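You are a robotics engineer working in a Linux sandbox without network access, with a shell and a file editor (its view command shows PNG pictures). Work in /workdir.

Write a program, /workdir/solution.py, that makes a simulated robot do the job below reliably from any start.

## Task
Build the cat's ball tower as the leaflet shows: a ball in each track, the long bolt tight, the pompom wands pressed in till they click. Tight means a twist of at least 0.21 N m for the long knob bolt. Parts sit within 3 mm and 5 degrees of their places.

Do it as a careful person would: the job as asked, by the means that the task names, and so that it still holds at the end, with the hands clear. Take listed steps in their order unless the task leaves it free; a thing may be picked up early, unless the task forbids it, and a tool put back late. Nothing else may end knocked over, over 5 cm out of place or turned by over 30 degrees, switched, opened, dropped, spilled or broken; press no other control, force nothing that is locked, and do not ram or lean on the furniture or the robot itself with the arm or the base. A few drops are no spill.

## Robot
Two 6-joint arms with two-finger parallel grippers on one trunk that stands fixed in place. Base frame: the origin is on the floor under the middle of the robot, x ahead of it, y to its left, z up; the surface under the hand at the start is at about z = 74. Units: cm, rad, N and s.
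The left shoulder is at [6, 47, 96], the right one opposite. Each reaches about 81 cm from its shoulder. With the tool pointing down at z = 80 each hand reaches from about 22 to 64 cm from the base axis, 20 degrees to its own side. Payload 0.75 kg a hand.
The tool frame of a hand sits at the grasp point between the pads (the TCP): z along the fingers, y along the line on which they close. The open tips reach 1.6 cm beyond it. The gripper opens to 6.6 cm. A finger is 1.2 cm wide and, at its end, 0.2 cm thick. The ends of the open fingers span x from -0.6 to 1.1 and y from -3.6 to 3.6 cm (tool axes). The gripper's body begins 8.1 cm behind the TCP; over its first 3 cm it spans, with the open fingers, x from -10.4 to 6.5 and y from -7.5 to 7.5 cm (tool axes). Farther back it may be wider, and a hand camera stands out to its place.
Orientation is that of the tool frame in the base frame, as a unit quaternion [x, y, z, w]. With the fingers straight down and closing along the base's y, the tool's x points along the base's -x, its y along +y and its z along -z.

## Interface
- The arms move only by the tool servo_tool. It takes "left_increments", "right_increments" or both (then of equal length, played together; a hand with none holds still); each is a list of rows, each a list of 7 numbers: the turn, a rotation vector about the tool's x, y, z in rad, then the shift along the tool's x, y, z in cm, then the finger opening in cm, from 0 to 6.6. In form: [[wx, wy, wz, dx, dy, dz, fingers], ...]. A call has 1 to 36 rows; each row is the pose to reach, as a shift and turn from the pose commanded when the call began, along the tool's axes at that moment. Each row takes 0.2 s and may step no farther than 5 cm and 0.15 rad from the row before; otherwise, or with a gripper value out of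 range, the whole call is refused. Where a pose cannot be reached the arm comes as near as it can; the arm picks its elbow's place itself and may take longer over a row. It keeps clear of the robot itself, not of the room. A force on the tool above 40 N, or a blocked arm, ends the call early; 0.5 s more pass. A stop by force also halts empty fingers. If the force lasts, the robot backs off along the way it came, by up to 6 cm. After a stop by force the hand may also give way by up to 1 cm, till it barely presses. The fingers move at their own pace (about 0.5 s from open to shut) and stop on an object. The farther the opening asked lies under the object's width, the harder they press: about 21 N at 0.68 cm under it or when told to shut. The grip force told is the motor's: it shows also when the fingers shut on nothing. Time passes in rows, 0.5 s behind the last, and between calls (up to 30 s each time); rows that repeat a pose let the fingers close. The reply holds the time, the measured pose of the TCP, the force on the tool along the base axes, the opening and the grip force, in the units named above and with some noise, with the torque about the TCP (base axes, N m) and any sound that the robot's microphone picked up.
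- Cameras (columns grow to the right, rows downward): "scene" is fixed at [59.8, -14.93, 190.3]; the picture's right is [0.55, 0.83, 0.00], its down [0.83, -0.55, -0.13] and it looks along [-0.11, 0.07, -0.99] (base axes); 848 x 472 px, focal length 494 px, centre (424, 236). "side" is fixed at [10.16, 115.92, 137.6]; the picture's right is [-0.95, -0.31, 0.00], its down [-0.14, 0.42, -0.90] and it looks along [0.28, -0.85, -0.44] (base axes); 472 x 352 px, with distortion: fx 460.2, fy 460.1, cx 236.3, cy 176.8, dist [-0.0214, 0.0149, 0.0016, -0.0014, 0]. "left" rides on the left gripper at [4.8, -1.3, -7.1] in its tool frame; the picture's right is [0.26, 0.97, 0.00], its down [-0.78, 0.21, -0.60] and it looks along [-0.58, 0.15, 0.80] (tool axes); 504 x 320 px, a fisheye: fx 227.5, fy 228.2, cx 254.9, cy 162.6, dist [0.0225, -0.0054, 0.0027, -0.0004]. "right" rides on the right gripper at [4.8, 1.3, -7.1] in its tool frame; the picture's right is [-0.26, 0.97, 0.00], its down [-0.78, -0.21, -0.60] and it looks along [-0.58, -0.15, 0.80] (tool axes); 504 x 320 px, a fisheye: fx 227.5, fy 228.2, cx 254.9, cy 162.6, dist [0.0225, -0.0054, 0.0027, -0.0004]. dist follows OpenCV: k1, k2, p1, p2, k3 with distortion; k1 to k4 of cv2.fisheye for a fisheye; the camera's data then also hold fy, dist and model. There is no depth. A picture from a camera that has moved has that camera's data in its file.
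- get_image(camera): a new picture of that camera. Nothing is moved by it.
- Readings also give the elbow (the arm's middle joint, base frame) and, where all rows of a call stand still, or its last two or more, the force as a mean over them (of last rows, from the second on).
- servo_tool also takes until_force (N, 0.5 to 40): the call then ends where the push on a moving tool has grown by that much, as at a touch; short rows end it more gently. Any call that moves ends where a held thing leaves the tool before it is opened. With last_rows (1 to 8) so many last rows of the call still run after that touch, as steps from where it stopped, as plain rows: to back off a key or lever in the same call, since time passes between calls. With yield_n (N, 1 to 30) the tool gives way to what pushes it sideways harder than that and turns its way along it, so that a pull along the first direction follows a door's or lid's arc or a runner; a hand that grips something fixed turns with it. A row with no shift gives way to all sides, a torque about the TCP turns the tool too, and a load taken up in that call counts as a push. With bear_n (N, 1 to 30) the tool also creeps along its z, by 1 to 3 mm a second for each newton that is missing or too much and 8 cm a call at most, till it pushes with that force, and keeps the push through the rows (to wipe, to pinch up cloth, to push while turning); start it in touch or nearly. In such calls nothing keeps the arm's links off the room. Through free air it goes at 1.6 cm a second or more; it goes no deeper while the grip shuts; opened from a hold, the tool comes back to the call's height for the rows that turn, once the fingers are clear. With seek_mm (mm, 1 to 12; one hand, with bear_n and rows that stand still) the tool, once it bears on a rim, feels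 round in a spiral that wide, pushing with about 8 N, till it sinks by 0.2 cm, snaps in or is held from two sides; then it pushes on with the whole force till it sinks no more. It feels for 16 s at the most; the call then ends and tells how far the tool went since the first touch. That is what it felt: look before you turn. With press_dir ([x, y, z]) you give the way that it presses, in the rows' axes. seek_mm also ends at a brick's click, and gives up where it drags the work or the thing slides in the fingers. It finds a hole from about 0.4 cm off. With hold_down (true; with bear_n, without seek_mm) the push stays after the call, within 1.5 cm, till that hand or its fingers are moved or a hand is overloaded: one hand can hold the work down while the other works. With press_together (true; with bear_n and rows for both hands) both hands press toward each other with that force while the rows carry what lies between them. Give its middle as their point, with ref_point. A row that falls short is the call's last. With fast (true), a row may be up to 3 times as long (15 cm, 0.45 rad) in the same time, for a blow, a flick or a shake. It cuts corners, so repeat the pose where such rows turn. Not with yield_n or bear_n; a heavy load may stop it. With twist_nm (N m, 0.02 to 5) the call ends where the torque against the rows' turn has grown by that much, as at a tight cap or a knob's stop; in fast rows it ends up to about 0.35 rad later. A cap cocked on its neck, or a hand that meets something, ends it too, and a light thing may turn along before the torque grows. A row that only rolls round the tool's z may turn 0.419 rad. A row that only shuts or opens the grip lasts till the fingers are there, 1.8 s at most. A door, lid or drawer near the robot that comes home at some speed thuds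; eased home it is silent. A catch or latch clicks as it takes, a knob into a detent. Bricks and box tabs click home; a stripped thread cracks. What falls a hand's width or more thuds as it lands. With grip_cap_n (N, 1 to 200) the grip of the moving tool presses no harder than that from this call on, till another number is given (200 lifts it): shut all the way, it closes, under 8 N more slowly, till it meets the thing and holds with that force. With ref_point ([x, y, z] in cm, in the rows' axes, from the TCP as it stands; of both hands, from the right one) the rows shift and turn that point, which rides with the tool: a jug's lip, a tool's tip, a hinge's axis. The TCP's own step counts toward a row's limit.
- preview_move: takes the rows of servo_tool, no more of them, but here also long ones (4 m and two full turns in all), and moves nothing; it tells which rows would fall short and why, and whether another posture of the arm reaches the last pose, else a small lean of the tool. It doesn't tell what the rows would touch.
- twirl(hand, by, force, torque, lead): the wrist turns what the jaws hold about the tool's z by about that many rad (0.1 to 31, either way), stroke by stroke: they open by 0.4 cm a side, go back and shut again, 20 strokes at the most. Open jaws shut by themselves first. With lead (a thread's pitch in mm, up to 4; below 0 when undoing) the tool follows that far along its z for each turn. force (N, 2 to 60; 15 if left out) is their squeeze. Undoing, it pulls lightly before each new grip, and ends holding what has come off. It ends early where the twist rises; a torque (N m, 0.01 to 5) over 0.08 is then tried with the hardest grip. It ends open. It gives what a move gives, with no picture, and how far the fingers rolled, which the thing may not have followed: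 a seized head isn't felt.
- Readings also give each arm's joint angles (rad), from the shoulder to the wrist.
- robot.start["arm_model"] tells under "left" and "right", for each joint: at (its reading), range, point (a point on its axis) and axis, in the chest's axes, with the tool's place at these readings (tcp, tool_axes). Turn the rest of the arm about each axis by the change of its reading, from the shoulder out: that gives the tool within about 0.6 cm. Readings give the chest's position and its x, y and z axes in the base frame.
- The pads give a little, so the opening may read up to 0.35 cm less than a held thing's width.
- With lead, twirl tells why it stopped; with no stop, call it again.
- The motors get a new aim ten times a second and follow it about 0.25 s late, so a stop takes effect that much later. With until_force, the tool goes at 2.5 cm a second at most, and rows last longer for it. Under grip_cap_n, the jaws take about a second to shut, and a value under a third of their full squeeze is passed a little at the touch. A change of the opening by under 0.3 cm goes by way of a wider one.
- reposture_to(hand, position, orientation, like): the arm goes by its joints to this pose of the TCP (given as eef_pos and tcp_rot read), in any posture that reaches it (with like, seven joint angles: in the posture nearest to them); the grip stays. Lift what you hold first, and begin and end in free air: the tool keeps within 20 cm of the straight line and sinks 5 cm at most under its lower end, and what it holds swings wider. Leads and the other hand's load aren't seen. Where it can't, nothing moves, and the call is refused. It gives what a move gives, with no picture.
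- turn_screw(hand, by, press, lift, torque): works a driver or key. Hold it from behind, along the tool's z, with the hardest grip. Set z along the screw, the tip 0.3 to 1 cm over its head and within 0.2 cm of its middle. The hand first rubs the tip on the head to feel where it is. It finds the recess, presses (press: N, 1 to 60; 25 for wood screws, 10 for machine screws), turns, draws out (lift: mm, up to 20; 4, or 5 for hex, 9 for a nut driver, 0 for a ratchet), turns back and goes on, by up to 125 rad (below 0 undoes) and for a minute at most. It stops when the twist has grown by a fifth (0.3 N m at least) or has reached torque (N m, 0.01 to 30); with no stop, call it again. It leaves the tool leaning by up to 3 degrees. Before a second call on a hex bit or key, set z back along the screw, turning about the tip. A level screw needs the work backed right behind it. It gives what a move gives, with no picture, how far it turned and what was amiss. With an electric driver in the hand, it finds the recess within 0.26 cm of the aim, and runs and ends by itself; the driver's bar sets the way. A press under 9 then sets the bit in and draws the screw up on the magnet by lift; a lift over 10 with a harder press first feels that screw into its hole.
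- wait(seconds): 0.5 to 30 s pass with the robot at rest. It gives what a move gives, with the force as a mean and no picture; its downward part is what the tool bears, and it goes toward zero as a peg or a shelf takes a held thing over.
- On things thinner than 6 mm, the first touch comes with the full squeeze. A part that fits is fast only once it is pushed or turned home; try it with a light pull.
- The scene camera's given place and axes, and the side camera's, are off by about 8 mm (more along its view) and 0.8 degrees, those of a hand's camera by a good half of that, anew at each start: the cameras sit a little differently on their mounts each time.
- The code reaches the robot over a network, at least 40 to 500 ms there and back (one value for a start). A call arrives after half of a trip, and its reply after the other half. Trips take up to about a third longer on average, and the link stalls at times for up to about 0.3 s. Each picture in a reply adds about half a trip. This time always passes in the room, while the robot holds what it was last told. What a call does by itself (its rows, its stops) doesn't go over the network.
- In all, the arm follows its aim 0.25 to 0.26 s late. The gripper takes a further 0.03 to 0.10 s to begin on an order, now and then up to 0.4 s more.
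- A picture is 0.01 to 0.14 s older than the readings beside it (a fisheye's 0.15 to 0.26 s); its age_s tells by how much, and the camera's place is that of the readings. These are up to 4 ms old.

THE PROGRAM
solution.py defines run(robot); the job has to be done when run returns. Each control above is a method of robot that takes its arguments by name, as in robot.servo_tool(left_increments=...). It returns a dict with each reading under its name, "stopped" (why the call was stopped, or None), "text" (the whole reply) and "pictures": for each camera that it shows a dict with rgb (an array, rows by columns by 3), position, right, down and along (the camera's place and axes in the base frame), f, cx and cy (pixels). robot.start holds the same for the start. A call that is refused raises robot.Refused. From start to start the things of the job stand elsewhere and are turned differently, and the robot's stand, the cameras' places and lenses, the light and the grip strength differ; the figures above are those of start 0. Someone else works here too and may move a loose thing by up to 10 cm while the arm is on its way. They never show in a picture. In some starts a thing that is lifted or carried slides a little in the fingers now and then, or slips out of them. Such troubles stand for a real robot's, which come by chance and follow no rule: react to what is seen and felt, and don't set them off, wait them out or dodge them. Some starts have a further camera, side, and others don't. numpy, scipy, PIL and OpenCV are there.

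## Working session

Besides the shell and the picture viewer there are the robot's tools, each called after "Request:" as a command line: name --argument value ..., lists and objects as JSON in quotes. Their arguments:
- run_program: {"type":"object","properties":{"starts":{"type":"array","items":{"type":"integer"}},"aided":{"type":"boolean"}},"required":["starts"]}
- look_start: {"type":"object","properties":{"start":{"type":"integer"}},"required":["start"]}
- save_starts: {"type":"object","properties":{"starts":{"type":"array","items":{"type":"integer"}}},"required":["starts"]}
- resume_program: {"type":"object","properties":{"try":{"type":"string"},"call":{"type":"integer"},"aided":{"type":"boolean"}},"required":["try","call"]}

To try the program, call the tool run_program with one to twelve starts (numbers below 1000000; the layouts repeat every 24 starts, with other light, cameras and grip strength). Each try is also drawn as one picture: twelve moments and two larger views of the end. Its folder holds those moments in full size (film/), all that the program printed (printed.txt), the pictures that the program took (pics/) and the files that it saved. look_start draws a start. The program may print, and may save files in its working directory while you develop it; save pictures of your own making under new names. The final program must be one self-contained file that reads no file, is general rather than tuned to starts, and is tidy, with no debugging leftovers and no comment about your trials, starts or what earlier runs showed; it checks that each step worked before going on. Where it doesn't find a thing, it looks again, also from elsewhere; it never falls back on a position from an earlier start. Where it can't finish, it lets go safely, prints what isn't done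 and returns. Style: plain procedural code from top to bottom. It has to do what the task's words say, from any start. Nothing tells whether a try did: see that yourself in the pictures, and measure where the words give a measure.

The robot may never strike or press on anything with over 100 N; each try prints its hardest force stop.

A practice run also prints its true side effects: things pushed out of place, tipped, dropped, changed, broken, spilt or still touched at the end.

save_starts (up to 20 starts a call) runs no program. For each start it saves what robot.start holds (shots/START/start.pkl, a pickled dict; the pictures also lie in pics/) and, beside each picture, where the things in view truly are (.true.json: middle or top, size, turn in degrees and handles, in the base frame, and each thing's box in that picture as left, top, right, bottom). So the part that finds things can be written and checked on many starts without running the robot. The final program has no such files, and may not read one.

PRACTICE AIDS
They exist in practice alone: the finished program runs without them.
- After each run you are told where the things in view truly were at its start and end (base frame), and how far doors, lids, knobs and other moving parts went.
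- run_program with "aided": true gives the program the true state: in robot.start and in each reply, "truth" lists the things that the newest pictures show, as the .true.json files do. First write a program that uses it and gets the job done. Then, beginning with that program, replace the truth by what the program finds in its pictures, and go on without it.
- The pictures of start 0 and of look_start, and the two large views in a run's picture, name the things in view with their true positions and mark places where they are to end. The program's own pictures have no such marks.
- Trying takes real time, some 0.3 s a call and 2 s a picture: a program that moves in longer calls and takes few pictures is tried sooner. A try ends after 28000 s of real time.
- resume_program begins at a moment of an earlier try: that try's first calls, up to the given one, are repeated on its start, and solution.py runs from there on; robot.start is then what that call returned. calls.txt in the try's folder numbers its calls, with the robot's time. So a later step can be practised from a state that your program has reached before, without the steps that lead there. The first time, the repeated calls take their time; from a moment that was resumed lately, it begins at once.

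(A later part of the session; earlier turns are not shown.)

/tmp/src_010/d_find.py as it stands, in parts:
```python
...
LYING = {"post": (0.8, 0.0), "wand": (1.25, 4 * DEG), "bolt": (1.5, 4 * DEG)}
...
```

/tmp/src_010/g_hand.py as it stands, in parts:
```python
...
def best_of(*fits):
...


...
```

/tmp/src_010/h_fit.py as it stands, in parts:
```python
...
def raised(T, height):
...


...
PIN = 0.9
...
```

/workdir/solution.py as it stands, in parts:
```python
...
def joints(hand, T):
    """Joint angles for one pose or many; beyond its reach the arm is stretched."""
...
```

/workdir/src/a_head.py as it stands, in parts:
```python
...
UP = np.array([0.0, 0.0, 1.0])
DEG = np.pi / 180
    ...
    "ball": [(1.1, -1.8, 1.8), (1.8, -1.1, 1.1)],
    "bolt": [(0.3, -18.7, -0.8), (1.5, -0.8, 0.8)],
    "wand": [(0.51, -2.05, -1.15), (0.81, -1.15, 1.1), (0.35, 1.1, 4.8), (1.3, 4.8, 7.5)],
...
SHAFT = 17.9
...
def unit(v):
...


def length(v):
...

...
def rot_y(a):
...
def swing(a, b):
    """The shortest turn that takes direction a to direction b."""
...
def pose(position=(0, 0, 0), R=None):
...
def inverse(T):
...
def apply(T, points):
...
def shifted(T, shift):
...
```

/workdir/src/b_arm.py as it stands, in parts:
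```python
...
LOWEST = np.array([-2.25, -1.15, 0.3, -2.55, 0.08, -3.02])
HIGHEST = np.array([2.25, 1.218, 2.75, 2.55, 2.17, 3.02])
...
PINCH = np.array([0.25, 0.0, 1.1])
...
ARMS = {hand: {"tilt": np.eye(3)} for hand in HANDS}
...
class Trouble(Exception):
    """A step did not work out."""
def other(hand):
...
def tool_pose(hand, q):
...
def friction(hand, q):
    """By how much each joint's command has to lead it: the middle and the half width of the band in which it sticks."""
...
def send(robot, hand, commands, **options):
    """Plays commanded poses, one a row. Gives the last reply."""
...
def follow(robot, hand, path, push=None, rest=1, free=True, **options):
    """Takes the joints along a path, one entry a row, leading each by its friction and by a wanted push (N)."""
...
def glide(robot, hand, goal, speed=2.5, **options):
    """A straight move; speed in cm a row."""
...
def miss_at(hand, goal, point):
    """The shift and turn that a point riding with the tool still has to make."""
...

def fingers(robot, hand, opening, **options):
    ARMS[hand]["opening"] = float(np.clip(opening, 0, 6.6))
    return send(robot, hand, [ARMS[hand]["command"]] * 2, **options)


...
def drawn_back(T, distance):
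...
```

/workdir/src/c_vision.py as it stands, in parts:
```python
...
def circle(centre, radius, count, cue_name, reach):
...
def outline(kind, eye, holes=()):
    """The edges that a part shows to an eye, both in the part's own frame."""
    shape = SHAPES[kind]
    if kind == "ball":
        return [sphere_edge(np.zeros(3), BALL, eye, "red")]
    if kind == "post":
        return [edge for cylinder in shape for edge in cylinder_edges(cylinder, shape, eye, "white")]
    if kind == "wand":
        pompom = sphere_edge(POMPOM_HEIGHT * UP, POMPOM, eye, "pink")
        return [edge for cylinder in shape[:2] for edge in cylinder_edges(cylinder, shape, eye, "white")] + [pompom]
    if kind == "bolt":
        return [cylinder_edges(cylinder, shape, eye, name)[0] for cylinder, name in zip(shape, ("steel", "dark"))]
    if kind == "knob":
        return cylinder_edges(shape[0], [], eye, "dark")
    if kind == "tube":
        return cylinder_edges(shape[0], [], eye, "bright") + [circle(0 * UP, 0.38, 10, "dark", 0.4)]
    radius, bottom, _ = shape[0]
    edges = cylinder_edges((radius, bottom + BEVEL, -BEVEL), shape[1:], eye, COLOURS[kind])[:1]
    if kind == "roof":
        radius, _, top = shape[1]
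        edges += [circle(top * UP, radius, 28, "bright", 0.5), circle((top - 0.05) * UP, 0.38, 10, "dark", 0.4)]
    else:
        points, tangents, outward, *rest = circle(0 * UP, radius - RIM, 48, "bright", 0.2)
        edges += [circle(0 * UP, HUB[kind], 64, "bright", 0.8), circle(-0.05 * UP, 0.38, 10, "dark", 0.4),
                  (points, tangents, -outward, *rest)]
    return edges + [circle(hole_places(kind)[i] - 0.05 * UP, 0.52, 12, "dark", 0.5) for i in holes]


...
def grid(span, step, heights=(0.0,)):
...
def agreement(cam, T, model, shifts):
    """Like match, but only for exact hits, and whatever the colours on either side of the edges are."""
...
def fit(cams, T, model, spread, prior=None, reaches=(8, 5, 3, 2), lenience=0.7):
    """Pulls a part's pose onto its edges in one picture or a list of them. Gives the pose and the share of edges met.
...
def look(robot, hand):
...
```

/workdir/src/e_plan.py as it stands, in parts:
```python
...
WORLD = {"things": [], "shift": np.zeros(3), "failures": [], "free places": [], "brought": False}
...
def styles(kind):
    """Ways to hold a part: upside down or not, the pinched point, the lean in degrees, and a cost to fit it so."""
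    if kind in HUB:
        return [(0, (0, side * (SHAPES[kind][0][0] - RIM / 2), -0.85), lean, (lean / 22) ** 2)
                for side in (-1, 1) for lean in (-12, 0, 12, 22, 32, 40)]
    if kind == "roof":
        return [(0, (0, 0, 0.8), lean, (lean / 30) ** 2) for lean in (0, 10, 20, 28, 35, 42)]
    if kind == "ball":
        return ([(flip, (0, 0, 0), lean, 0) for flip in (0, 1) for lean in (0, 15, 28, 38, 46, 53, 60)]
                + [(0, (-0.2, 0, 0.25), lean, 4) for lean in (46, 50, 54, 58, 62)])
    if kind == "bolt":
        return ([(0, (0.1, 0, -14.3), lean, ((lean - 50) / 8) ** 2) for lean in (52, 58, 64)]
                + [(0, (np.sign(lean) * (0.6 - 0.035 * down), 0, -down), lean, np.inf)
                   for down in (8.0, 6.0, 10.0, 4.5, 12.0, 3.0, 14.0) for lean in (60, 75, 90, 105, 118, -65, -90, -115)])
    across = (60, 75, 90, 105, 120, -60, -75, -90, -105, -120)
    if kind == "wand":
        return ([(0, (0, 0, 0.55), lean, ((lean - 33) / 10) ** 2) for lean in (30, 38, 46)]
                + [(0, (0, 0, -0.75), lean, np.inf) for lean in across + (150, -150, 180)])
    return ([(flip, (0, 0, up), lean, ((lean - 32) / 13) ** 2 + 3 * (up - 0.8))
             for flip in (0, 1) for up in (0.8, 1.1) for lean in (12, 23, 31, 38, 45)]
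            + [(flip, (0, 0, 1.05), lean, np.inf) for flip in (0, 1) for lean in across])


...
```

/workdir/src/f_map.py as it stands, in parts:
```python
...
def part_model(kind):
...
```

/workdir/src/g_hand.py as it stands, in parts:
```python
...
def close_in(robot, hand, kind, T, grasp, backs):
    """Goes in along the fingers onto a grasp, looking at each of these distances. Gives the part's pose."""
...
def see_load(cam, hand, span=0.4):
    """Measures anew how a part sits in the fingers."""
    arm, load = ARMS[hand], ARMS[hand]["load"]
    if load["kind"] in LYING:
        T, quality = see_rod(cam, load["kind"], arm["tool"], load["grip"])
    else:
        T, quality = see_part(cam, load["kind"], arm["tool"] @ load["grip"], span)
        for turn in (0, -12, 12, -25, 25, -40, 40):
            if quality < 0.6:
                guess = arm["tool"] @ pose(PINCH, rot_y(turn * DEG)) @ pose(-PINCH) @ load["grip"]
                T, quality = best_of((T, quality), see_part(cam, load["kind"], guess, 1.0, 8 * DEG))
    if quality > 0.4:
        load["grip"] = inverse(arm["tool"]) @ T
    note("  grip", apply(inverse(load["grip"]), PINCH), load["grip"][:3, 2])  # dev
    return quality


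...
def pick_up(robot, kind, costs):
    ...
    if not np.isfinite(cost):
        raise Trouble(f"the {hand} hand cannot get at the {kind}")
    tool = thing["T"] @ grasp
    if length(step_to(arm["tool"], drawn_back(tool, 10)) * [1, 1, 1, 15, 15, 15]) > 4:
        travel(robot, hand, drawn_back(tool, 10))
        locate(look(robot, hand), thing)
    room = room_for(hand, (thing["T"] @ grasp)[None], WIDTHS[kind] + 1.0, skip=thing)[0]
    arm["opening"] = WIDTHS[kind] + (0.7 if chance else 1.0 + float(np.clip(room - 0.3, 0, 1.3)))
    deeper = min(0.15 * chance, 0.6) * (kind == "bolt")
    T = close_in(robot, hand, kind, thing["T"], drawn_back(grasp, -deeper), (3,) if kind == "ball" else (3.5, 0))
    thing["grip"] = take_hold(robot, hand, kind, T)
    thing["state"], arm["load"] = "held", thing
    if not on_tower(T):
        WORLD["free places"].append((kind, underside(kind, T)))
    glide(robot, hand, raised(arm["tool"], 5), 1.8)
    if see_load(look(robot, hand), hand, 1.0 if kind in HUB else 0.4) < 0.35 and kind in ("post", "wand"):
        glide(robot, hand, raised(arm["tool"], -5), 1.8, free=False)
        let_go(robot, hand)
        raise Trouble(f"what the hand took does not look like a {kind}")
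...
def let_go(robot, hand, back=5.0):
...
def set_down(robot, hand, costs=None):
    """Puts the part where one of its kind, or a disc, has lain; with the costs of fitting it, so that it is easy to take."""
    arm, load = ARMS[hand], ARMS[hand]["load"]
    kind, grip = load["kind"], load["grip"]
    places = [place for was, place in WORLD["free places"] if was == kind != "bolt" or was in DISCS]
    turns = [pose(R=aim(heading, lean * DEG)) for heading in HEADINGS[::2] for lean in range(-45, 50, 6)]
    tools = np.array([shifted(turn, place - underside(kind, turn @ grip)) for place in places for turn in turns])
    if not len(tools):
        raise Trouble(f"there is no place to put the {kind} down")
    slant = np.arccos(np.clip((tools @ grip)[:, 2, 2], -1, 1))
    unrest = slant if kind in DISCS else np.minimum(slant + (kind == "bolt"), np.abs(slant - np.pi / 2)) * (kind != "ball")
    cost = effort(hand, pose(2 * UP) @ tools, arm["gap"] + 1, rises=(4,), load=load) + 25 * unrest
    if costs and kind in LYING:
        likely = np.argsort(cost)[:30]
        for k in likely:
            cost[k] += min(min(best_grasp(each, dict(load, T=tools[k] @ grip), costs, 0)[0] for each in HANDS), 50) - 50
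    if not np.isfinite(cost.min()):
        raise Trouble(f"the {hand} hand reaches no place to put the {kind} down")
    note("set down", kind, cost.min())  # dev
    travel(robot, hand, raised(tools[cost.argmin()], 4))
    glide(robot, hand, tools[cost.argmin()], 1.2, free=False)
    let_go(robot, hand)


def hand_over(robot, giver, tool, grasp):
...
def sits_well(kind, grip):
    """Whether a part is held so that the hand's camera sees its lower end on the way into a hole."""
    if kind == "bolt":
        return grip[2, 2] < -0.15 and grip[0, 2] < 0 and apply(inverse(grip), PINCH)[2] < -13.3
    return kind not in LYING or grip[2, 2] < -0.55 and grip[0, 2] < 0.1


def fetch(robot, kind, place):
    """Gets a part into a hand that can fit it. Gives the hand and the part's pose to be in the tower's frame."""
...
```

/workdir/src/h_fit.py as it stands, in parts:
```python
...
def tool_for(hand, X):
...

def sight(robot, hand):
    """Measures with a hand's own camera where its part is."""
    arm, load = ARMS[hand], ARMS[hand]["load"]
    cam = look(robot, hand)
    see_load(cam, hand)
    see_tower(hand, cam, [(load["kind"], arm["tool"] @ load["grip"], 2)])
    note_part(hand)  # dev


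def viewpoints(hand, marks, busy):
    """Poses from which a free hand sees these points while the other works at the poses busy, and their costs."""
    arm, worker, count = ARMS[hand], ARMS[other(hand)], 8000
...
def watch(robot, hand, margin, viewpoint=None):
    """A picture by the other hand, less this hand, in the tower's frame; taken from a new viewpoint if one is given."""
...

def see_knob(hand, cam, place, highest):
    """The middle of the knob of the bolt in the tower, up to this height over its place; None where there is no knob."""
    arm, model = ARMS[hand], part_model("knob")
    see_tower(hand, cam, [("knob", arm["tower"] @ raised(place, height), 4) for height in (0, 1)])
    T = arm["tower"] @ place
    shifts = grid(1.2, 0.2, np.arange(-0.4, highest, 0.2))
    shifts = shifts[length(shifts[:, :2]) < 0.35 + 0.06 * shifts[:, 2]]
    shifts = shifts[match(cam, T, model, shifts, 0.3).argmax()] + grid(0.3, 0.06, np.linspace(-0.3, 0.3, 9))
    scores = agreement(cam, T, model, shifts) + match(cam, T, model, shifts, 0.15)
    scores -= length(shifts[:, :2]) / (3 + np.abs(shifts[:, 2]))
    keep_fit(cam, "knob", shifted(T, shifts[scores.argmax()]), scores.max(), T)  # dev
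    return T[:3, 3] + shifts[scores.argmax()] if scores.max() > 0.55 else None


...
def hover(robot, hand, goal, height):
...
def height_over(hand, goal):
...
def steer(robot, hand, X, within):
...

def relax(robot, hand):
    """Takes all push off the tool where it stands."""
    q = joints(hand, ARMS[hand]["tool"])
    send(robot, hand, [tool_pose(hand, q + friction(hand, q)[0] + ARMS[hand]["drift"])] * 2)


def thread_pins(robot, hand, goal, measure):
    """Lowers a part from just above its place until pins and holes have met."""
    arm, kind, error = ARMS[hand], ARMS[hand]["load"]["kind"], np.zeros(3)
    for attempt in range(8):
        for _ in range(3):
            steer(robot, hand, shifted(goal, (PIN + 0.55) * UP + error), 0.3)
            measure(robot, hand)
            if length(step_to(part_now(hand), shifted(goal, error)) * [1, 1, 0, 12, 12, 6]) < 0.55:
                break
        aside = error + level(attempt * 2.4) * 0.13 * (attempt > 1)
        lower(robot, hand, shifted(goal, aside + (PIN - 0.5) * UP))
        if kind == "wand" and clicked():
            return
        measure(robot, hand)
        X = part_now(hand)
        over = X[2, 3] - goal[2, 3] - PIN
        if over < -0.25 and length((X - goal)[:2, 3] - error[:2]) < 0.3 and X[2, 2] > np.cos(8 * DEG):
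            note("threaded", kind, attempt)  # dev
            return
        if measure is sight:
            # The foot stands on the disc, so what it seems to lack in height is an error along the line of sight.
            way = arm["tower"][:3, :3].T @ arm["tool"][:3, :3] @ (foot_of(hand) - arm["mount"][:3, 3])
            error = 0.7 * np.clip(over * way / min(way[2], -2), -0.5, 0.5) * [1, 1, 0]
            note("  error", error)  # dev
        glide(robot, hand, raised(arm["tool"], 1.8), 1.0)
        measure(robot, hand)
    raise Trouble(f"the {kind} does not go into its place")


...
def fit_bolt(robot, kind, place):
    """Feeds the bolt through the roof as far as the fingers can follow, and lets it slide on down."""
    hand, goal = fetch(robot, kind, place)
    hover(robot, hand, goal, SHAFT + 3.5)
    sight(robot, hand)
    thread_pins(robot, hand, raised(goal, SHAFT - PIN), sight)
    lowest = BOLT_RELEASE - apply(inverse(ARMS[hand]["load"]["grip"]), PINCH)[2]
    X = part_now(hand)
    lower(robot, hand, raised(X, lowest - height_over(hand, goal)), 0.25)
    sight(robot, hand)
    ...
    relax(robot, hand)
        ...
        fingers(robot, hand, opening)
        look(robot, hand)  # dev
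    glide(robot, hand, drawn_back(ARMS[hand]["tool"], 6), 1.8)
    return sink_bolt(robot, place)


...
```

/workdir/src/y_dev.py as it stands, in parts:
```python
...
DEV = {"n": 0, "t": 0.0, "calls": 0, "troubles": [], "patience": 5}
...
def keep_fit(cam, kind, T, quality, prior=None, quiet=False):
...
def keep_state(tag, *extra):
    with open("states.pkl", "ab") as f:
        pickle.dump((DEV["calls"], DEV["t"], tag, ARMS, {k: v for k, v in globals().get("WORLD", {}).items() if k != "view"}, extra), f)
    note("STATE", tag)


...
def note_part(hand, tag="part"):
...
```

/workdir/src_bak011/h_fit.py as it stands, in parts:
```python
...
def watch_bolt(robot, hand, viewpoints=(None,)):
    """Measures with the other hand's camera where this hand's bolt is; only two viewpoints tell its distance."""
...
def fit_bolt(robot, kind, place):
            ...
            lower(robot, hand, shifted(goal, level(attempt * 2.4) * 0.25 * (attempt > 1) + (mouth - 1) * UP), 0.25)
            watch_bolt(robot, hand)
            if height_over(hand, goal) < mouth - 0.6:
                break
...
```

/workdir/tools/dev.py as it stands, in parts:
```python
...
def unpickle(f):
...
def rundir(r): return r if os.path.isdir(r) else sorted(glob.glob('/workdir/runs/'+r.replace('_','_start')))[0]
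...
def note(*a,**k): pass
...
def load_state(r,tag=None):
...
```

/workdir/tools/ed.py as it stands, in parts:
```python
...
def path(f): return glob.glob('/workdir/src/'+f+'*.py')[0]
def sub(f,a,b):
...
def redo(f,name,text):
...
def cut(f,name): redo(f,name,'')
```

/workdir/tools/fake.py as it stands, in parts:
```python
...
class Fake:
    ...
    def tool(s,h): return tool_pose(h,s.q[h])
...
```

View /workdir/v/a.png

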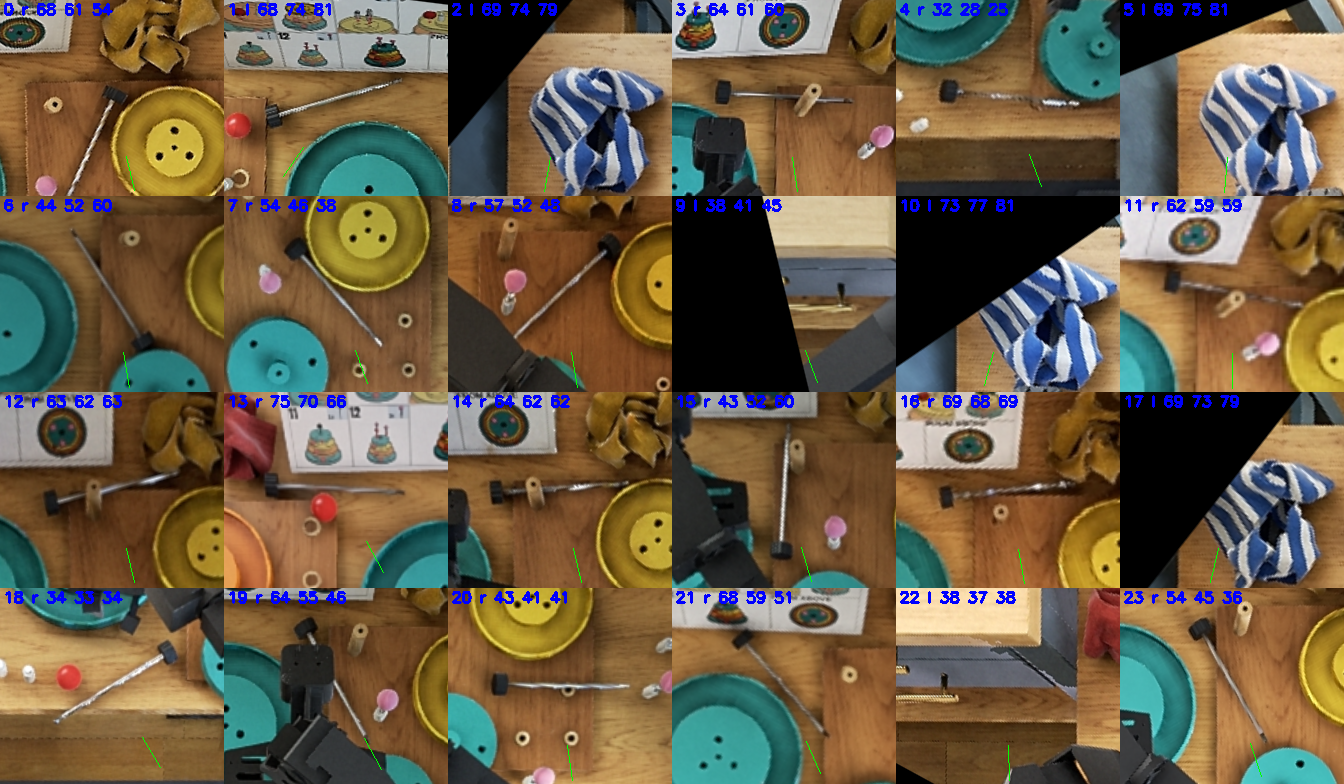

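```bash
cd /workdir; head -3 runs/012_start24/calls.txt; sed -n 742,750p runs/012_start24/calls.txt; ls runs/012_start24; ls -la runs/012_start24/*.pkl; cat tools/build.sh; cat tools/ed.py; cat src/x6.py | head -50
```

```text
1 3.6 s servo_tool
2 7.0 s servo_tool
3 7.1 s get_image
742 991.2 s servo_tool
743 994.9 s servo_tool
744 995.0 s get_image
745 1000.0 s servo_tool
746 1000.1 s get_image
747 1003.7 s servo_tool
748 1003.8 s get_image
749 1010.1 s servo_tool
750 1010.2 s get_image
calls.txt
film
film.png
fits.pkl
log.txt
looks.pkl
moves.pkl
pics
printed.txt
solution.py
states.pkl
-rw-r--r-- 1 agent agent    436039 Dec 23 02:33 runs/012_start24/fits.pkl
-rw-r--r-- 1 agent agent  60194892 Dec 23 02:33 runs/012_start24/looks.pkl
-rw-r--r-- 1 agent agent   2428509 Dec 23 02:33 runs/012_start24/moves.pkl
-rw-r--r-- 1 agent agent 241494140 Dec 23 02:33 runs/012_start24/states.pkl
cd /workdir; cat src/[a-w]_*.py src/y_dev.py $1 > solution.py; python3 -c "import solution"
"""helpers: sub(file, old, new), redo(file, name, text) replaces a top-level function, cut(file, name)"""
import re,glob
def path(f): return glob.glob('/workdir/src/'+f+'*.py')[0]
def sub(f,a,b):
    p=path(f);s=open(p).read();assert s.count(a)==1,(f,a,s.count(a));open(p,'w').write(s.replace(a,b))
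def redo(f,name,text):
    p=path(f);s=open(p).read();m=re.search(r'^def %s\(.*?(?=^\S|\Z)'%name,s,re.S|re.M);assert m,name
    open(p,'w').write(s[:m.start()]+(text.strip('\n')+'\n\n\n' if text else '')+s[m.end():])
def cut(f,name): redo(f,name,'')

from scipy.optimize import nnls
def inch2(robot, hand, goal, point, play, share, stride, rows):
    arm = ARMS[hand]
    band = share * friction(hand, joints(hand, arm["tool"]))[1]
    play = play * band
    out=[]
    for _ in range(12):
        q = joints(hand, arm["tool"])
        miss = step_to(arm["tool"] @ pose(point), goal @ pose(point))
        out.append(miss.copy())
        if miss[2] > -0.03: break
        miss[2] = max(miss[2], -stride)
        J = jacobian_at(hand, q)
        J[:3] += np.cross(J[3:].T, arm["tool"][:3, :3] @ point).T
        weight = np.array([30, 30, 12, 15, 15, 40])
        lash = np.r_[band - play, band + play] / np.r_[band, band]
        cost = np.tile([150, 60, 100, 40, 40, 20], 2) * (1 + 1.5 * lash)
        x = nnls(np.vstack([np.hstack([J, -J]) * weight[:, None], np.diag(cost)]), np.r_[miss * weight, np.zeros(12)])[0]
        step = x[:6] - x[6:]
        lead = step + (np.sign(step) * band - play) * (np.abs(step) > 0.0006)
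        send(robot, hand, [tool_pose(hand, joints(hand, arm["command"]) + lead)] * rows)
        play = np.clip(play + lead, -band, band)
    return out
def run(robot):
    robot=Spy(robot);set_up_arms(robot)
    rng=np.random.default_rng(int(abs(robot.start['left_eef_pos'][0])*100));res=[]
    WORLD.update(things=[],middle=np.array([50,-10,77.]));park(robot,'left');h='right'
    for k in range(4): robot.wait(seconds=.5)
    for trial in range(18):
        if trial%6==0:
            az=rng.uniform(20,45)*DEG;p=ARMS[h]['shoulder']+rng.uniform(45,62)*level(az);p[2]=rng.uniform(87,93)
            R=aim(az+rng.uniform(-.5,.5),rng.uniform(20,40)*DEG);travel(robot,h,pinching(p+5*UP,R))
        goal=pinching(p,R)
        glide(robot,h,raised(goal,4));q0=joints(h,ARMS[h]['tool'])
        glide(robot,h,shifted(goal,[*rng.normal(0,.12,2),.7]),1.5)
        play=np.clip((joints(h,ARMS[h]['tool'])-q0)/.003,-1,1)
        share,stride,rows=rng.choice([.4,.7,1.]),rng.choice([.1,.2]),rng.choice([1,2])
        c0=DEV['calls'];o=inch2(robot,h,goal,PINCH+[0,0,3],play,share,stride,rows);res.append((share,stride,rows,c0,o))
        if trial%6==0:
            send(robot,h,[ARMS[h]['command']]);send(robot,h,[ARMS[h]['command']]);take_readings(robot.wait(seconds=2))
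    pickle.dump(res,open('res.pkl','wb'))
```

```bash
cd /workdir; df -h . | tail -1; ls -la --time-style=full-iso runs/012_start24/solution.py runs/012_start44/log.txt solution.py; cat > tools/t.py <<'E'
from dev import *
s=load_state('012_44',15)
M=unpickle(rundir('012_44')+'/moves.pkl')
pq=pc=None
for m,nx in zip(M,M[1:]):
    if 620<=m[0]<=639 or 658<=m[0]<=677:
        q=np.array(m[4]['right_joint angles']);c=joints('right',nx[3]['right'])
        if pq is not None: print(m[0],'dcmd',np.round((c-pc)*1000).astype(int),'dq',np.round((q-pq)*1000).astype(int),m[4]['right_contact_force'])
        else: print(q)
        pq,pc=q,c
E
OMP_NUM_THREADS=1 python3 tools/t.py
```

```text
/dev/vda        252G   11G   71G  13% /
-rw-r--r-- 1 agent agent 107617 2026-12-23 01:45:46.626133580 +0000 runs/012_start24/solution.py
-rw-r--r-- 1 agent agent 105677 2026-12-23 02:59:10.376754616 +0000 runs/012_start44/log.txt
-rw-r--r-- 1 agent agent 107617 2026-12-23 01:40:10.194296838 +0000 solution.py
[ 0.93  0.6   0.    1.27 -1.06  0.57  1.32]
622 dcmd [ 2 -2  3  1  0 -5] dq [ 5 -4  0  4  0  0 -4] [4.2, 6.3, -4.2]
623 dcmd [-5  0  4 -5 -4  5] dq [-1  0  0  3  0 -4  2] [6.5, 10.0, -2.4]
624 dcmd [ -4   0   3   1 -12   6] dq [-2 -1  0  0  1  0  0] [3.4, 7.4, -4.0]
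625 dcmd [ -3   0   3   1 -12   3] dq [ -2   0   0   4   0 -15   5] [7.1, 11.2, -2.3]
626 dcmd [-1  0  2 -1  6 -4] dq [-1  0  0  7 -8 -4 11] [7.3, 12.0, -1.2]
627 dcmd [ 0  0  2  1 -7  4] dq [-2 -2  0  3 -2 -1  2] [6.0, 8.9, -1.9]
628 dcmd [-1  0  3  1 -6  1] dq [  0   0   0   2   0 -11   3] [7.0, 11.0, -1.7]
629 dcmd [-1  0  2 -1  1  0] dq [ 0  0  0  3 -4 -2  5] [6.6, 10.9, -1.9]
630 dcmd [-2  0  3 -2 -3  4] dq [-4 -2  0  2 -3 -3  4] [6.6, 10.6, -1.0]
631 dcmd [ 0  0  3  0 -3  2] dq [ 0  0  0  5  9 -2 -9] [3.2, 5.4, -3.4]
632 dcmd [ -3   0   4  -4 -13   8] dq [ 0  0  0  0  1 -3  5] [4.8, 8.2, -2.3]
633 dcmd [ -3   0   4  -5 -12   5] dq [ -1   0   0   2 -22 -13  20] [6.6, 10.7, -1.1]
634 dcmd [ 0 -3  5  3  7  1] dq [-2 -2  0 14 -4 -5  5] [7.1, 10.6, -2.5]
635 dcmd [ -1   0   1  -3 -10  10] dq [ -2   0   0   0  14   0 -11] [2.3, 4.1, -4.5]
636 dcmd [ -3   0   3  -7 -15  11] dq [ -3   0   0  -2  -9 -17  16] [2.8, 4.8, -2.9]
637 dcmd [ 0 -1  4 -2  7 -5] dq [ 0 -1  0  4 -8 -2  2] [7.3, 10.6, -2.4]
638 dcmd [ 5 -1  3  5  1  1] dq [0 0 0 1 5 2 0] [6.1, 7.1, -3.3]
639 dcmd [  1   0   6 -16  -2  14] dq [1 0 0 2 2 0 0] [8.0, 9.7, -1.8]
658 dcmd [ 17   2 -45 -15  61 -17] dq [ 18  10   0 -50  -6  71 -30] [8.2, 12.5, -2.0]
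660 dcmd [ 0 -9 14  7  8 -5] dq [ 0 -9  0 17 -8  0 12] [8.2, 10.9, -2.4]
661 dcmd [ -5   0   0  13  -5 -12] dq [ 0 -1  0  5 -4  0  4] [8.4, 12.5, -2.6]
662 dcmd [ -6   0  -8  25 -12 -17] dq [ -5  -2   0  -1  47  -8 -42] [0.8, 1.8, -5.4]
663 dcmd [ -7   0  -2  21 -17 -12] dq [ -6   0   0   0   9 -18  -2] [0.7, 2.6, -5.0]
664 dcmd [ -4   0  -2  22  -3 -19] dq [ -5  -2   0  -2  24  -5 -24] [-0.7, 0.4, -4.3]
665 dcmd [ -3   0  -1  20  -6 -12] dq [-3  0  0  0 20 -4 -7] [1.9, 2.9, -5.2]
666 dcmd [ -4   0   0  17  -8 -17] dq [ -6   0   0  -2  17 -15 -16] [2.9, 2.8, -4.1]
667 dcmd [ -1   0  -1  16   8 -20] dq [ -1  -2   0   0   9  -2 -10] [5.0, 6.8, -5.1]
668 dcmd [  0   0  -1  13   3 -12] dq [  0   0   0   0  21   2 -21] [4.9, 7.9, -4.3]
669 dcmd [-3  0  0  8 -9  4] dq [-4  0  0  0 12  0 -4] [3.4, 6.7, -3.8]
670 dcmd [ -2   0   1   7 -11  -7] dq [ 0 -1  0  0  0 -9 -2] [3.2, 4.2, -2.5]
671 dcmd [ -1   0   0   9   6 -11] dq [-2  0  0  0  0  0  0] [3.5, 6.7, -3.7]
672 dcmd [  0   0   0   9   2 -12] dq [  0   0   0   0  17   0 -14] [3.0, 5.7, -3.5]
673 dcmd [-2  0  0  6 -8 -4] dq [-1 -2  0  0  2  2 -1] [-0.5, 1.4, -3.7]
674 dcmd [-3  0  8  9 -7 -8] dq [ -2   0   0   0  12  -7 -16] [6.6, 9.2, -1.2]
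675 dcmd [ -3   0   3   2 -10   0] dq [ -5   0   0   2  16 -14 -10] [5.9, 10.2, -1.4]
676 dcmd [0 0 1 1 0 0] dq [-2  0  0  0  4 -2 -4] [4.1, 6.9, -1.7]
677 dcmd [ 0  0  4 -7 -2  6] dq [ 0 -2  0  0  0 -2  0] [3.8, 6.2, -1.4]
```

```bash
cd /workdir; cp -r src src_bak012; grep -n "bolt" src/d_find.py; python3 - <<'E'
import sys; sys.path.insert(0,'tools')
from ed import *
sub('a','"bolt": [(0.3, -18.7, -0.8)','"bolt": [(0.27, -18.7, -0.8)')
sub('b','''def fingers(robot''','''def relax(robot, hand):
    """Takes all push off the tool where it stands."""
    q = joints(hand, ARMS[hand]["tool"])
    send(robot, hand, [tool_pose(hand, q + friction(hand, q)[0] + ARMS[hand]["drift"])] * 2)


def touch_down(robot, hand, way):
    """Goes on along the fingers, this far at most, until they rest on the table."""
    arm, start = ARMS[hand], ARMS[hand]["tool"]
    for depth in np.arange(0.6, way, 0.3):
        goal = drawn_back(start, -depth)
        follow(robot, hand, [np.clip(joints(hand, goal), LOWEST, HIGHEST)], free=False)
        note("touch", depth, miss_at(hand, goal, PINCH)[:3], arm["force"])  # dev
        if arm["force"][2] > 11 and miss_at(hand, goal, PINCH)[2] < -0.3:
            return relax(robot, hand)


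def fingers(robot''')
cut('h','relax')
sub('e','((lean - 50) / 8) ** 2) for lean in (52, 58, 64)','((lean - 55) / 8) ** 2) for lean in (53, 58, 64)')
sub('g','''    deeper = min(0.15 * chance, 0.6) * (kind == "bolt")
    T = close_in(robot, hand, kind, thing["T"], drawn_back(grasp, -deeper), (3,) if kind == "ball" else (3.5, 0))
''','''    if kind == "bolt":
        T = close_in(robot, hand, kind, thing["T"], drawn_back(grasp, 1.5), (2.5, 0))
        touch_down(robot, hand, 2.5)
    else:
        T = close_in(robot, hand, kind, thing["T"], grasp, (3,) if kind == "ball" else (3.5, 0))
''')
redo('g','see_rod','''
def see_rod(cams, kind, tool, grip, span=0.64):
    """A slim part between the fingers, where it can only have slid and swung."""
    def score(turn):
        T = tool @ pose(PINCH, rot_y(turn * DEG)) @ pose(-PINCH) @ grip
        scores = sum(agreement(cam, T, model, shifts) for cam in cams) - 0.025 * length(shifts) / span - 0.001 * abs(turn)
        return shifted(T, shifts[scores.argmax()]), scores.max()

    model, shifts = part_model(kind), grid(span, 0.08)[:, [0, 2, 1]] @ tool[:3, :3].T
    grip = pose(grip[:3, 3] * [1, 0, 1], swing(grip[:3, 2], unit(grip[:3, 2] * [1, 0, 1])) @ grip[:3, :3])
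    axes = np.kron(np.eye(2), tool[:3, :3])
    spread = axes / np.array([0.3, 0.1 if kind == "bolt" else 0.02, 0.3, 1.5 * DEG, 4 * DEG, 1.5 * DEG]) ** 2 @ axes.T
    best = (None, -1)
    for turns in (range(-8, 9, 4), range(-60, 61, 5)):
        if best[1] < 0.65:
            best = best_of(best, fit(cams, best_of(*map(score, turns))[0], model, spread, reaches=(4, 3, 2)))
    for cam in cams: keep_fit(cam, kind, *best, tool @ grip)  # dev
    return best
''')
E
git -C /workdir status 2>/dev/null | head -1; cp src_bak012/g_hand.py /tmp/g_old.py; awk '/STATE/{print}' runs/011_start2/log.txt | tr '\n' ' '; grep -n "fit bolt" runs/011_start2/log.txt | tail -12 | cut -c1-120; grep -B3 "fit bolt" runs/011_start2/log.txt | grep look | tail -12 | tr '\n' ' '
```

```text
4:MARKS = {"ball": ("red", BALL, 0, 0.25), "wand": ("pink", POMPOM, POMPOM_HEIGHT, 0.35), "bolt": ("dark", 1.2, 0, 0.25),
6:LYING = {"post": (0.8, 0.0), "wand": (1.25, 4 * DEG), "bolt": (1.5, 4 * DEG)}
39:    if kind != "bolt":
52:                          "bolt": ("steel", 0.75, np.linspace(2, 17, 31))}[kind]
92:    places = peaks(cam, kind, area, ground + (1.5 if kind == "bolt" else MARKS[kind][2] - SHAPES[kind][0][1]))
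[17 40s] STATE 0 [70 125s] STATE 1 [107 184s] STATE 2 [145 255s] STATE 3 [186 321s] STATE 4 [229 394s] STATE 5 [341 634s] STATE tighten [372 694s] STATE end 419:[271 500s]   fit bolt q 0.65 [-1.6  -1.    0.43] axis [-1.   -0.01 -0.03] [ 0.06 -0.8  -0.46 -0.03 -0.29  1.06]
427:[279 509s]   fit bolt q 0.09 [-1.6  -1.01  0.42] axis [-0.99 -0.08 -0.07] [ 0.   -0.01 -0.   -0.07 -2.12  3.56]
449:[293 548s]   fit bolt q 0.83 [ 47.31 -32.5   76.97] axis [0.95 0.32 0.08] [ 0.16  0.4   1.03  0.22 -0.86  3.4 ]
450:[293 548s]   fit bolt q 0.83 [ 47.31 -32.5   76.97] axis [0.95 0.32 0.08] [-0.09  0.4   1.03  0.22 -0.86  3.4 ]
453:[295 551s]   fit bolt q 0.75 [ 47.34 -32.5   76.86] axis [0.94 0.32 0.09] [ 0.03  0.   -0.1   0.09 -0.28  0.48]
456:[297 553s]   fit bolt q 0.63 [ 47.26 -32.49  76.87] axis [0.94 0.33 0.09] [-0.08  0.    0.01  0.1  -0.3   0.46]
460:[301 559s]   fit bolt q 0.56 [ 47.05 -32.37  81.68] axis [0.93 0.32 0.17] [-0.05 -0.01  0.09  1.52 -4.37 -0.01]
469:[305 578s]   fit bolt q 0.46 [-2.11  0.09  0.4 ] axis [-0.99  0.03 -0.17] [ 0.43  0.08  0.38  0.46  5.2  -1.72]
477:[308 588s]   fit bolt q 0.49 [-2.07  0.19  0.38] axis [-0.99  0.02 -0.16] [ 0.04  0.11 -0.02 -0.07  0.32  0.49]
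478:[308 588s]   fit bolt q 0.49 [-2.07  0.19  0.38] axis [-0.99  0.02 -0.16] [ 0.04  0.11 -0.02 -0.07  0.32  0.49]
485:[318 599s]   fit bolt q 0.57 [-1.99 -1.02 -0.28] axis [-0.99  0.01 -0.17] [ 0.08 -1.21 -0.66 -0.16 -0.49  0.89]
491:[328 610s]   fit bolt q 0.48 [-2.01 -0.81 -0.17] axis [-0.99  0.03 -0.16] [-0.02  0.21  0.11  0.28  0.84 -1.57]
[257 481s] look 74 left [259 487s] look 75 left [271 500s] look 76 left [279 509s] look 77 left [293 548s] look 81 right [295 551s] look 82 right [297 553s] look 83 right [301 559s] look 84 right [305 578s] look 85 left [308 588s] look 86 left [318 599s] look 87 left [328 610s] look 88 left 
```

```bash
cd /workdir; python3 tools/show.py 3 -1.1 011_2:74,75,76,85,86,87
```

```text
(no output)
```

View /workdir/v/a.png

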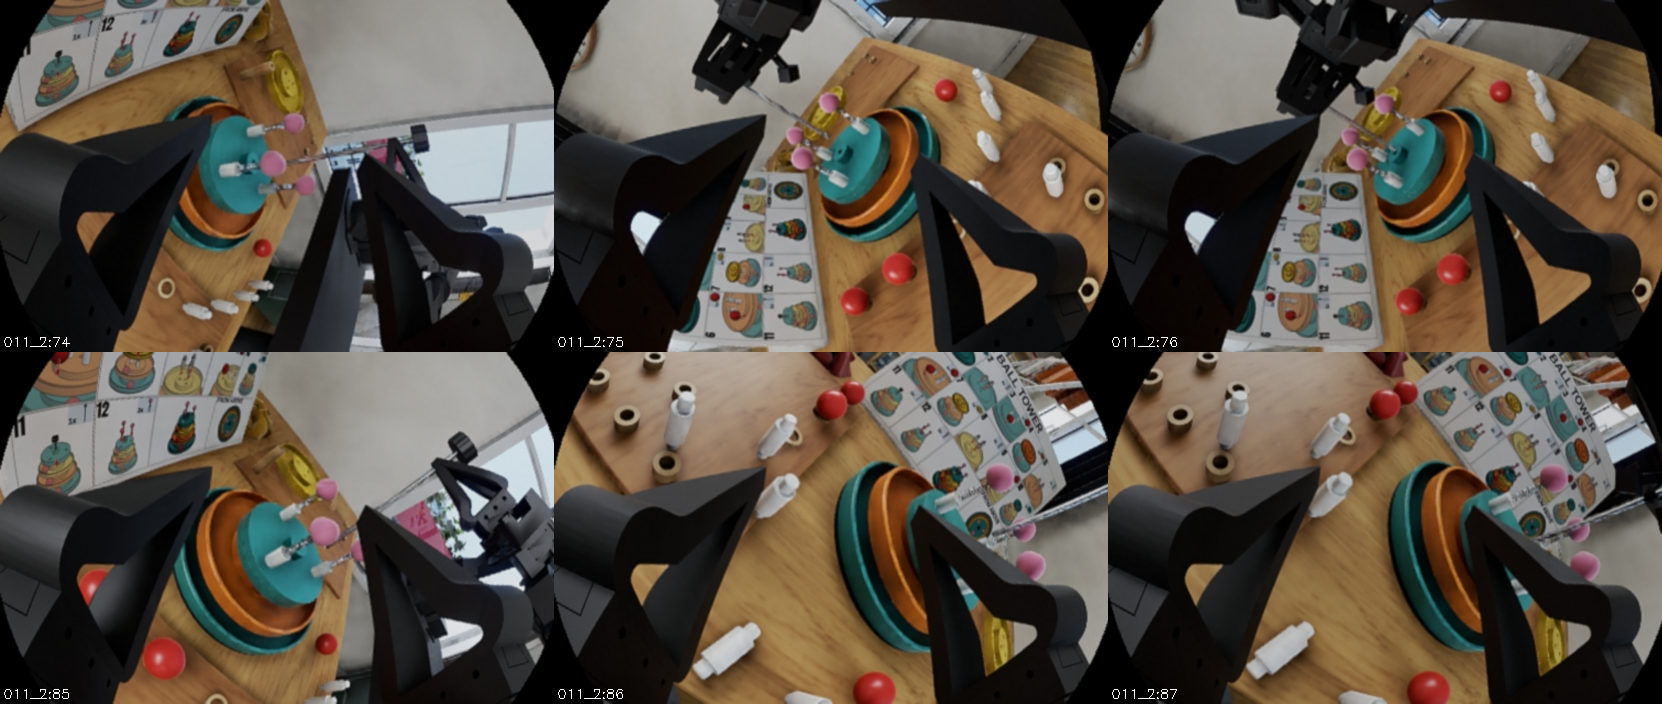

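```bash
cd /workdir; python3 - <<'E'
import sys; sys.path.insert(0,'tools')
from ed import *
sub('a','"bolt": [(0.27, -18.7, -0.8),','"bolt": [(0.29, -18.7, -15.8), (0.27, -15.8, -0.8),')
sub('c','zip(shape, ("steel", "dark"))','zip(shape, ("steel", "steel", "dark"))')
sub('g','for turns in (range(-8, 9, 4), range(-60, 61, 5)):','for turns in (np.linspace(-8, 8, 25 if kind == "bolt" else 5), range(-60, 61, 5)):')
sub('g','''        T = close_in(robot, hand, kind, thing["T"], drawn_back(grasp, 1.5), (2.5, 0))
        touch_down(robot, hand, 2.5)
''','''        close_in(robot, hand, kind, thing["T"], drawn_back(grasp, 1.5), (2.5, 0))
        touch_down(robot, hand, 2.5)
        T = arm["tool"] @ inverse(grasp)
''')
sub('g','''    """Measures anew how a part sits in the fingers."""
    arm, load = ARMS[hand], ARMS[hand]["load"]
    if load["kind"] in LYING:
        T, quality = see_rod(cam, load''','''    """Measures anew how a part sits in the fingers; for the shiny bolt one camera is not enough."""
    arm, load = ARMS[hand], ARMS[hand]["load"]
    if load["kind"] == "bolt":
        return 0.0
    if load["kind"] in LYING:
        T, quality = see_rod([cam], load''')
sub('g','''    glide(robot, hand, tools[cost.argmin()], 1.2, free=False)
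    let_go(robot, hand)
''','''    glide(robot, hand, tools[cost.argmin()], 1.2, free=False)
    WORLD["brought"] = False
    let_go(robot, hand)
''')
sub('h','''def see_knob(''','''def watch_bolt(robot, hand, span=0.4):
    """Measures where the bolt is with the camera of the hand that holds it and, from the side, with the other's."""
    arm, load = ARMS[hand], ARMS[hand]["load"]
    own = sight(robot, hand)
    side = watch(robot, hand, int(3 + 6 * span))
    T, quality = see_rod([own, dict(side, T=arm["tower"] @ side["T"])], "bolt", arm["tool"], load["grip"], span)
    if quality < 0.3:
        raise Trouble("the bolt is not to be seen over the tower")
    load["grip"] = inverse(arm["tool"]) @ T
    note("  grip", apply(inverse(load["grip"]), PINCH), load["grip"][:3, 2])  # dev
    note_part(hand)  # dev


def see_knob(''')
sub('h','''    note_part(hand)  # dev


def viewpoints''','''    note_part(hand)  # dev
    return cam


def viewpoints''')
sub('h','''                break
        aside = error''','''                break
            glide(robot, hand, tool_for(hand, shifted(goal, (PIN + 1.8) * UP + error)), 1.5)
        aside = error''')
sub('h','''    hover(robot, hand, goal, SHAFT + 3.5)
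    sight(robot, hand)
    thread_pins(robot, hand, raised(goal, SHAFT - PIN), sight)
''','''    mouth = raised(goal, SHAFT - PIN)
    hover(robot, hand, mouth, 5.5)
    sight(robot, hand)
    steer(robot, hand, raised(mouth, 3.2), 0.5)
    marks = np.vstack([np.outer([0, -1, 1, 2, 3, 18, 19, 20, 21], UP), circle(-2.2 * UP, 7, 10, "", 0)[0]])
    busy = np.array([tool_for(hand, raised(mouth, height)) for height in (5, -2, 1.5)])
    tools, costs = viewpoints(other(hand), apply(WORLD["tower"] @ goal, marks), busy)
    ways = unit((tools @ ARMS[other(hand)]["mount"] - WORLD["tower"])[:, :2, 3])
    watch(robot, hand, 12, tools[(costs + 2 / (0.01 + (ways @ busy[0, :2, 1]) ** 2)).argmin()])
    watch_bolt(robot, hand, 1.6)
    thread_pins(robot, hand, mouth, watch_bolt)
''')
sub('h','''    sight(robot, hand)
    if height_over(hand, goal) > SHAFT - 2:''','''    watch_bolt(robot, hand)
    if height_over(hand, goal) > SHAFT - 2:''')
sub('h','''        look(robot, hand)  # dev
    glide''','''        look(robot, other(hand))  # dev
    glide''')
sub('y_dev','''(DEV["calls"], DEV["t"], tag, ARMS, {''','''(DEV["calls"], DEV["t"], tag, {h: dict(a, eye={k: v for k, v in a["eye"].items() if k not in ("rgb", "cues")}) for h, a in ARMS.items()}, {''')
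E
sed -n '/^def thread_pins/,/^def fit_post/p' src/h_fit.py; sed -n 1,123p src/d_find.py
```

```text
def thread_pins(robot, hand, goal, measure):
    """Lowers a part from just above its place until pins and holes have met."""
    arm, kind, error = ARMS[hand], ARMS[hand]["load"]["kind"], np.zeros(3)
    for attempt in range(8):
        for _ in range(3):
            steer(robot, hand, shifted(goal, (PIN + 0.55) * UP + error), 0.3)
            measure(robot, hand)
            if length(step_to(part_now(hand), shifted(goal, error)) * [1, 1, 0, 12, 12, 6]) < 0.55:
                break
            glide(robot, hand, tool_for(hand, shifted(goal, (PIN + 1.8) * UP + error)), 1.5)
        aside = error + level(attempt * 2.4) * 0.13 * (attempt > 1)
        lower(robot, hand, shifted(goal, aside + (PIN - 0.5) * UP))
        if kind == "wand" and clicked():
            return
        measure(robot, hand)
        X = part_now(hand)
        over = X[2, 3] - goal[2, 3] - PIN
        if over < -0.25 and length((X - goal)[:2, 3] - error[:2]) < 0.3 and X[2, 2] > np.cos(8 * DEG):
            note("threaded", kind, attempt)  # dev
            return
        if measure is sight:
            # The foot stands on the disc, so what it seems to lack in height is an error along the line of sight.
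            way = arm["tower"][:3, :3].T @ arm["tool"][:3, :3] @ (foot_of(hand) - arm["mount"][:3, 3])
            error = 0.7 * np.clip(over * way / min(way[2], -2), -0.5, 0.5) * [1, 1, 0]
            note("  error", error)  # dev
        glide(robot, hand, raised(arm["tool"], 1.8), 1.0)
        measure(robot, hand)
    raise Trouble(f"the {kind} does not go into its place")


def fit_post(robot, kind, place):
# ---------------------------------------------------------------- finding things

# What stands out on each thing: its cue, its radius, its place on the thing's axis and how much it has to stand out.
MARKS = {"ball": ("red", BALL, 0, 0.25), "wand": ("pink", POMPOM, POMPOM_HEIGHT, 0.35), "bolt": ("dark", 1.2, 0, 0.25),
         "post": ("white", 1.0, 0, 0.2)}
LYING = {"post": (0.8, 0.0), "wand": (1.25, 4 * DEG), "bolt": (1.5, 4 * DEG)}


def top_view(cam, image, area, z, step):
    """A picture laid out on a level plane, and where each of its pixels lies."""
    x, y = np.meshgrid(np.arange(area[0], area[1], step), np.arange(area[2], area[3], step), indexing="ij")
    points = np.stack([x, y, np.full_like(x, z)], -1)
    return sample(image, project(cam, points)), points


def around(centre, reach):
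    return np.array([centre[0] - reach, centre[0] + reach, centre[1] - reach, centre[1] + reach])


def inside(area, point):
    return area[0] <= point[0] <= area[1] and area[2] <= point[1] <= area[3]


def peaks(cam, kind, area, z):
    """The places at this height where a patch of the size of a thing's mark stands out, the clearest first."""
    name, radius, _, least = MARKS[kind]
    padded = area + 2 * radius * np.array([-1, 1, -1, 1])
    view, points = top_view(cam, np.dstack([cue(cam, name) * cam["free"], cam["free"]]), padded, z, radius / 4)
    near, far = (cv2.GaussianBlur(view, (0, 0), sigma) for sigma in (2.0, 5.0))
    contrast = (near[..., 0] - near[..., 1] * far[..., 0] / (far[..., 1] + 1e-6)) / np.maximum(near[..., 1], 0.8)
    top = (contrast > least) & (contrast == ndimage.maximum_filter(contrast, 7))
    return [point for point in points[top][np.argsort(-contrast[top])] if inside(area, point)]


def resting_poses(cam, kind, pixel, ground):
    """The ways in which a thing may rest with its mark on this pixel: one list standing and one lying."""
    mark = MARKS[kind][2] * UP
    ways = []
    if kind != "bolt":
        ways.append([pose(at_height(cam, pixel, ground - SHAPES[kind][0][1] + mark[2]) - mark)])
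    if kind in LYING:
        height, slope = LYING[kind]
        point = at_height(cam, pixel, ground + height)
        turns = [rot_z(heading) @ rot_y(slope - np.pi / 2) for heading in streaks(cam, kind, point)]
        ways.append([pose(point - R @ mark, R) for R in turns])
    return ways


def streaks(cam, kind, point):
    """The two headings along which a lying thing most likely stretches from its mark."""
    name, width, along = {"post": ("white", 1.3, np.linspace(-1.8, 1.8, 7)), "wand": ("white", 1.3, np.linspace(4.8, 7.4, 7)),
                          "bolt": ("steel", 0.75, np.linspace(2, 17, 31))}[kind]
    headings = np.arange(0, 360, 1.5) * DEG
    line = point + (level(headings) - LYING[kind][1] * UP)[:, None] * along[:, None]
    pixels = project(cam, line + width / 3 * np.arange(-5, 6)[:, None, None, None] * level(headings + np.pi / 2)[:, None])
    values, free = sample(cue(cam, name), pixels), sample(cam["free"], pixels).min(0) > 0.99
    ridge = (np.clip(values[3:8] - np.maximum(values[:5], values[6:]), -0.5, 1.2) * free).mean(2).max(0)
    ridge[ridge < ndimage.maximum_filter1d(ridge, 21, mode="wrap")] = -1
    return headings[np.argsort(-ridge)[:1 if kind == "post" else 2]]


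def size_up(cam, kind, pixel, ground):
    """The best resting pose for a thing whose mark shows at this pixel, and how well it fits."""
    def model(eye):
        return outline(kind, eye)

    best = (-1.0, None)
    for poses in resting_poses(cam, kind, pixel, ground):
        for rough in poses:
            tilt = 0.02 if rough[2, 2] < 0.5 else 0.01
            T, quality = fit(cam, search(cam, rough, model, 0.8, 0.2), model, [2, 2, 0.4, tilt, tilt, 0.2],
                                rough, (4, 2), 0)
            best = max(best, ((quality + match(cam, T, model, np.zeros((1, 3)), 0.3)[0]) / 2, T), key=lambda b: b[0])
    return best


def spot_disc(cam, kind, area, z):
    def rings(eye):
        return outline(kind, eye)

    places = top_view(cam, cam["free"], area, z, 0.9)[1].reshape(-1, 3)
    middle = places.mean(0)
    rough = pose(places[match(cam, pose(middle), lambda eye: rings(eye)[:2], places - middle, 0.8).argmax()])
    T, quality = fit(cam, search(cam, rough, rings, 1.5, 0.3), rings, [3, 3, 0.4, 0.02, 0.02, 0.1], None, (6, 4, 2), 0)
    return [((quality + match(cam, T, rings, np.zeros((1, 3)), 0.3)[0]) / 2, turn_to_holes(cam, T, kind)[0])]


def spot(cam, kind, area, ground=GROUND):
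    """All that looks like this kind of thing in a picture: pairs of score and pose, the best first."""
    if kind in DISCS:
        return spot_disc(cam, kind, area, ground - SHAPES[kind][0][1])
    places = peaks(cam, kind, area, ground + (1.5 if kind == "bolt" else MARKS[kind][2] - SHAPES[kind][0][1]))
    seen = [size_up(cam, kind, project(cam, place), ground) for place in places[:25]]
    found = []
    for score, T in sorted(seen, key=lambda pair: -pair[0]):
        if score > 0.15 and all(length(T[:3, 3] - known[:3, 3]) > 1.6 for _, known in found):
            found.append((score, T))
    return found


def spot_bores(cam, area, z):
    """Dark bores in pale wood, as on top of the tray's holders, taken to lie at this height."""
    view, points = top_view(cam, np.dstack([cam["rgb"], cam["free"]]), area, z, 0.15)
    r, g, b, free = np.moveaxis(view, -1, 0)
    bright = np.log(r + g + b + 25)
    wood = np.where((free > 0.99) & (g > 0.68 * r) & (g < r) & (b > 0.35 * r) & (b < 0.9 * r), bright, 0)
    ring = np.abs(np.hypot(*np.indices((9, 9)) - 4) - 4) < 0.5
    depth = (ndimage.percentile_filter(wood, 15, footprint=ring) - bright) * (free > 0.99)
    top = (depth > 0.15) & (depth == ndimage.maximum_filter(depth, 9))
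    return list(zip(points[top], depth[top]))


def spot_leaflet(cam, base):
    """The leaflet's foot: the near side of the large white sheet beyond the base."""
    view, points = top_view(cam, cam["rgb"], around(base + [24, 0, 0], 12) + [0, 0, -20, 20], TABLE, 0.5)
    paper = (view.min(2) > 0.7 * view.max(2)) & (view.min(2) > 70)
    labels, count = ndimage.label(ndimage.binary_opening(ndimage.binary_closing(paper), iterations=2))
    if not count:
        return None
    sheet = points[np.isin(labels, np.flatnonzero(np.bincount(labels.ravel())[1:] > 80) + 1)]
    return np.array([np.percentile(sheet[:, 0], 2), np.median(sheet[:, 1]), TABLE]) if len(sheet) else None
```

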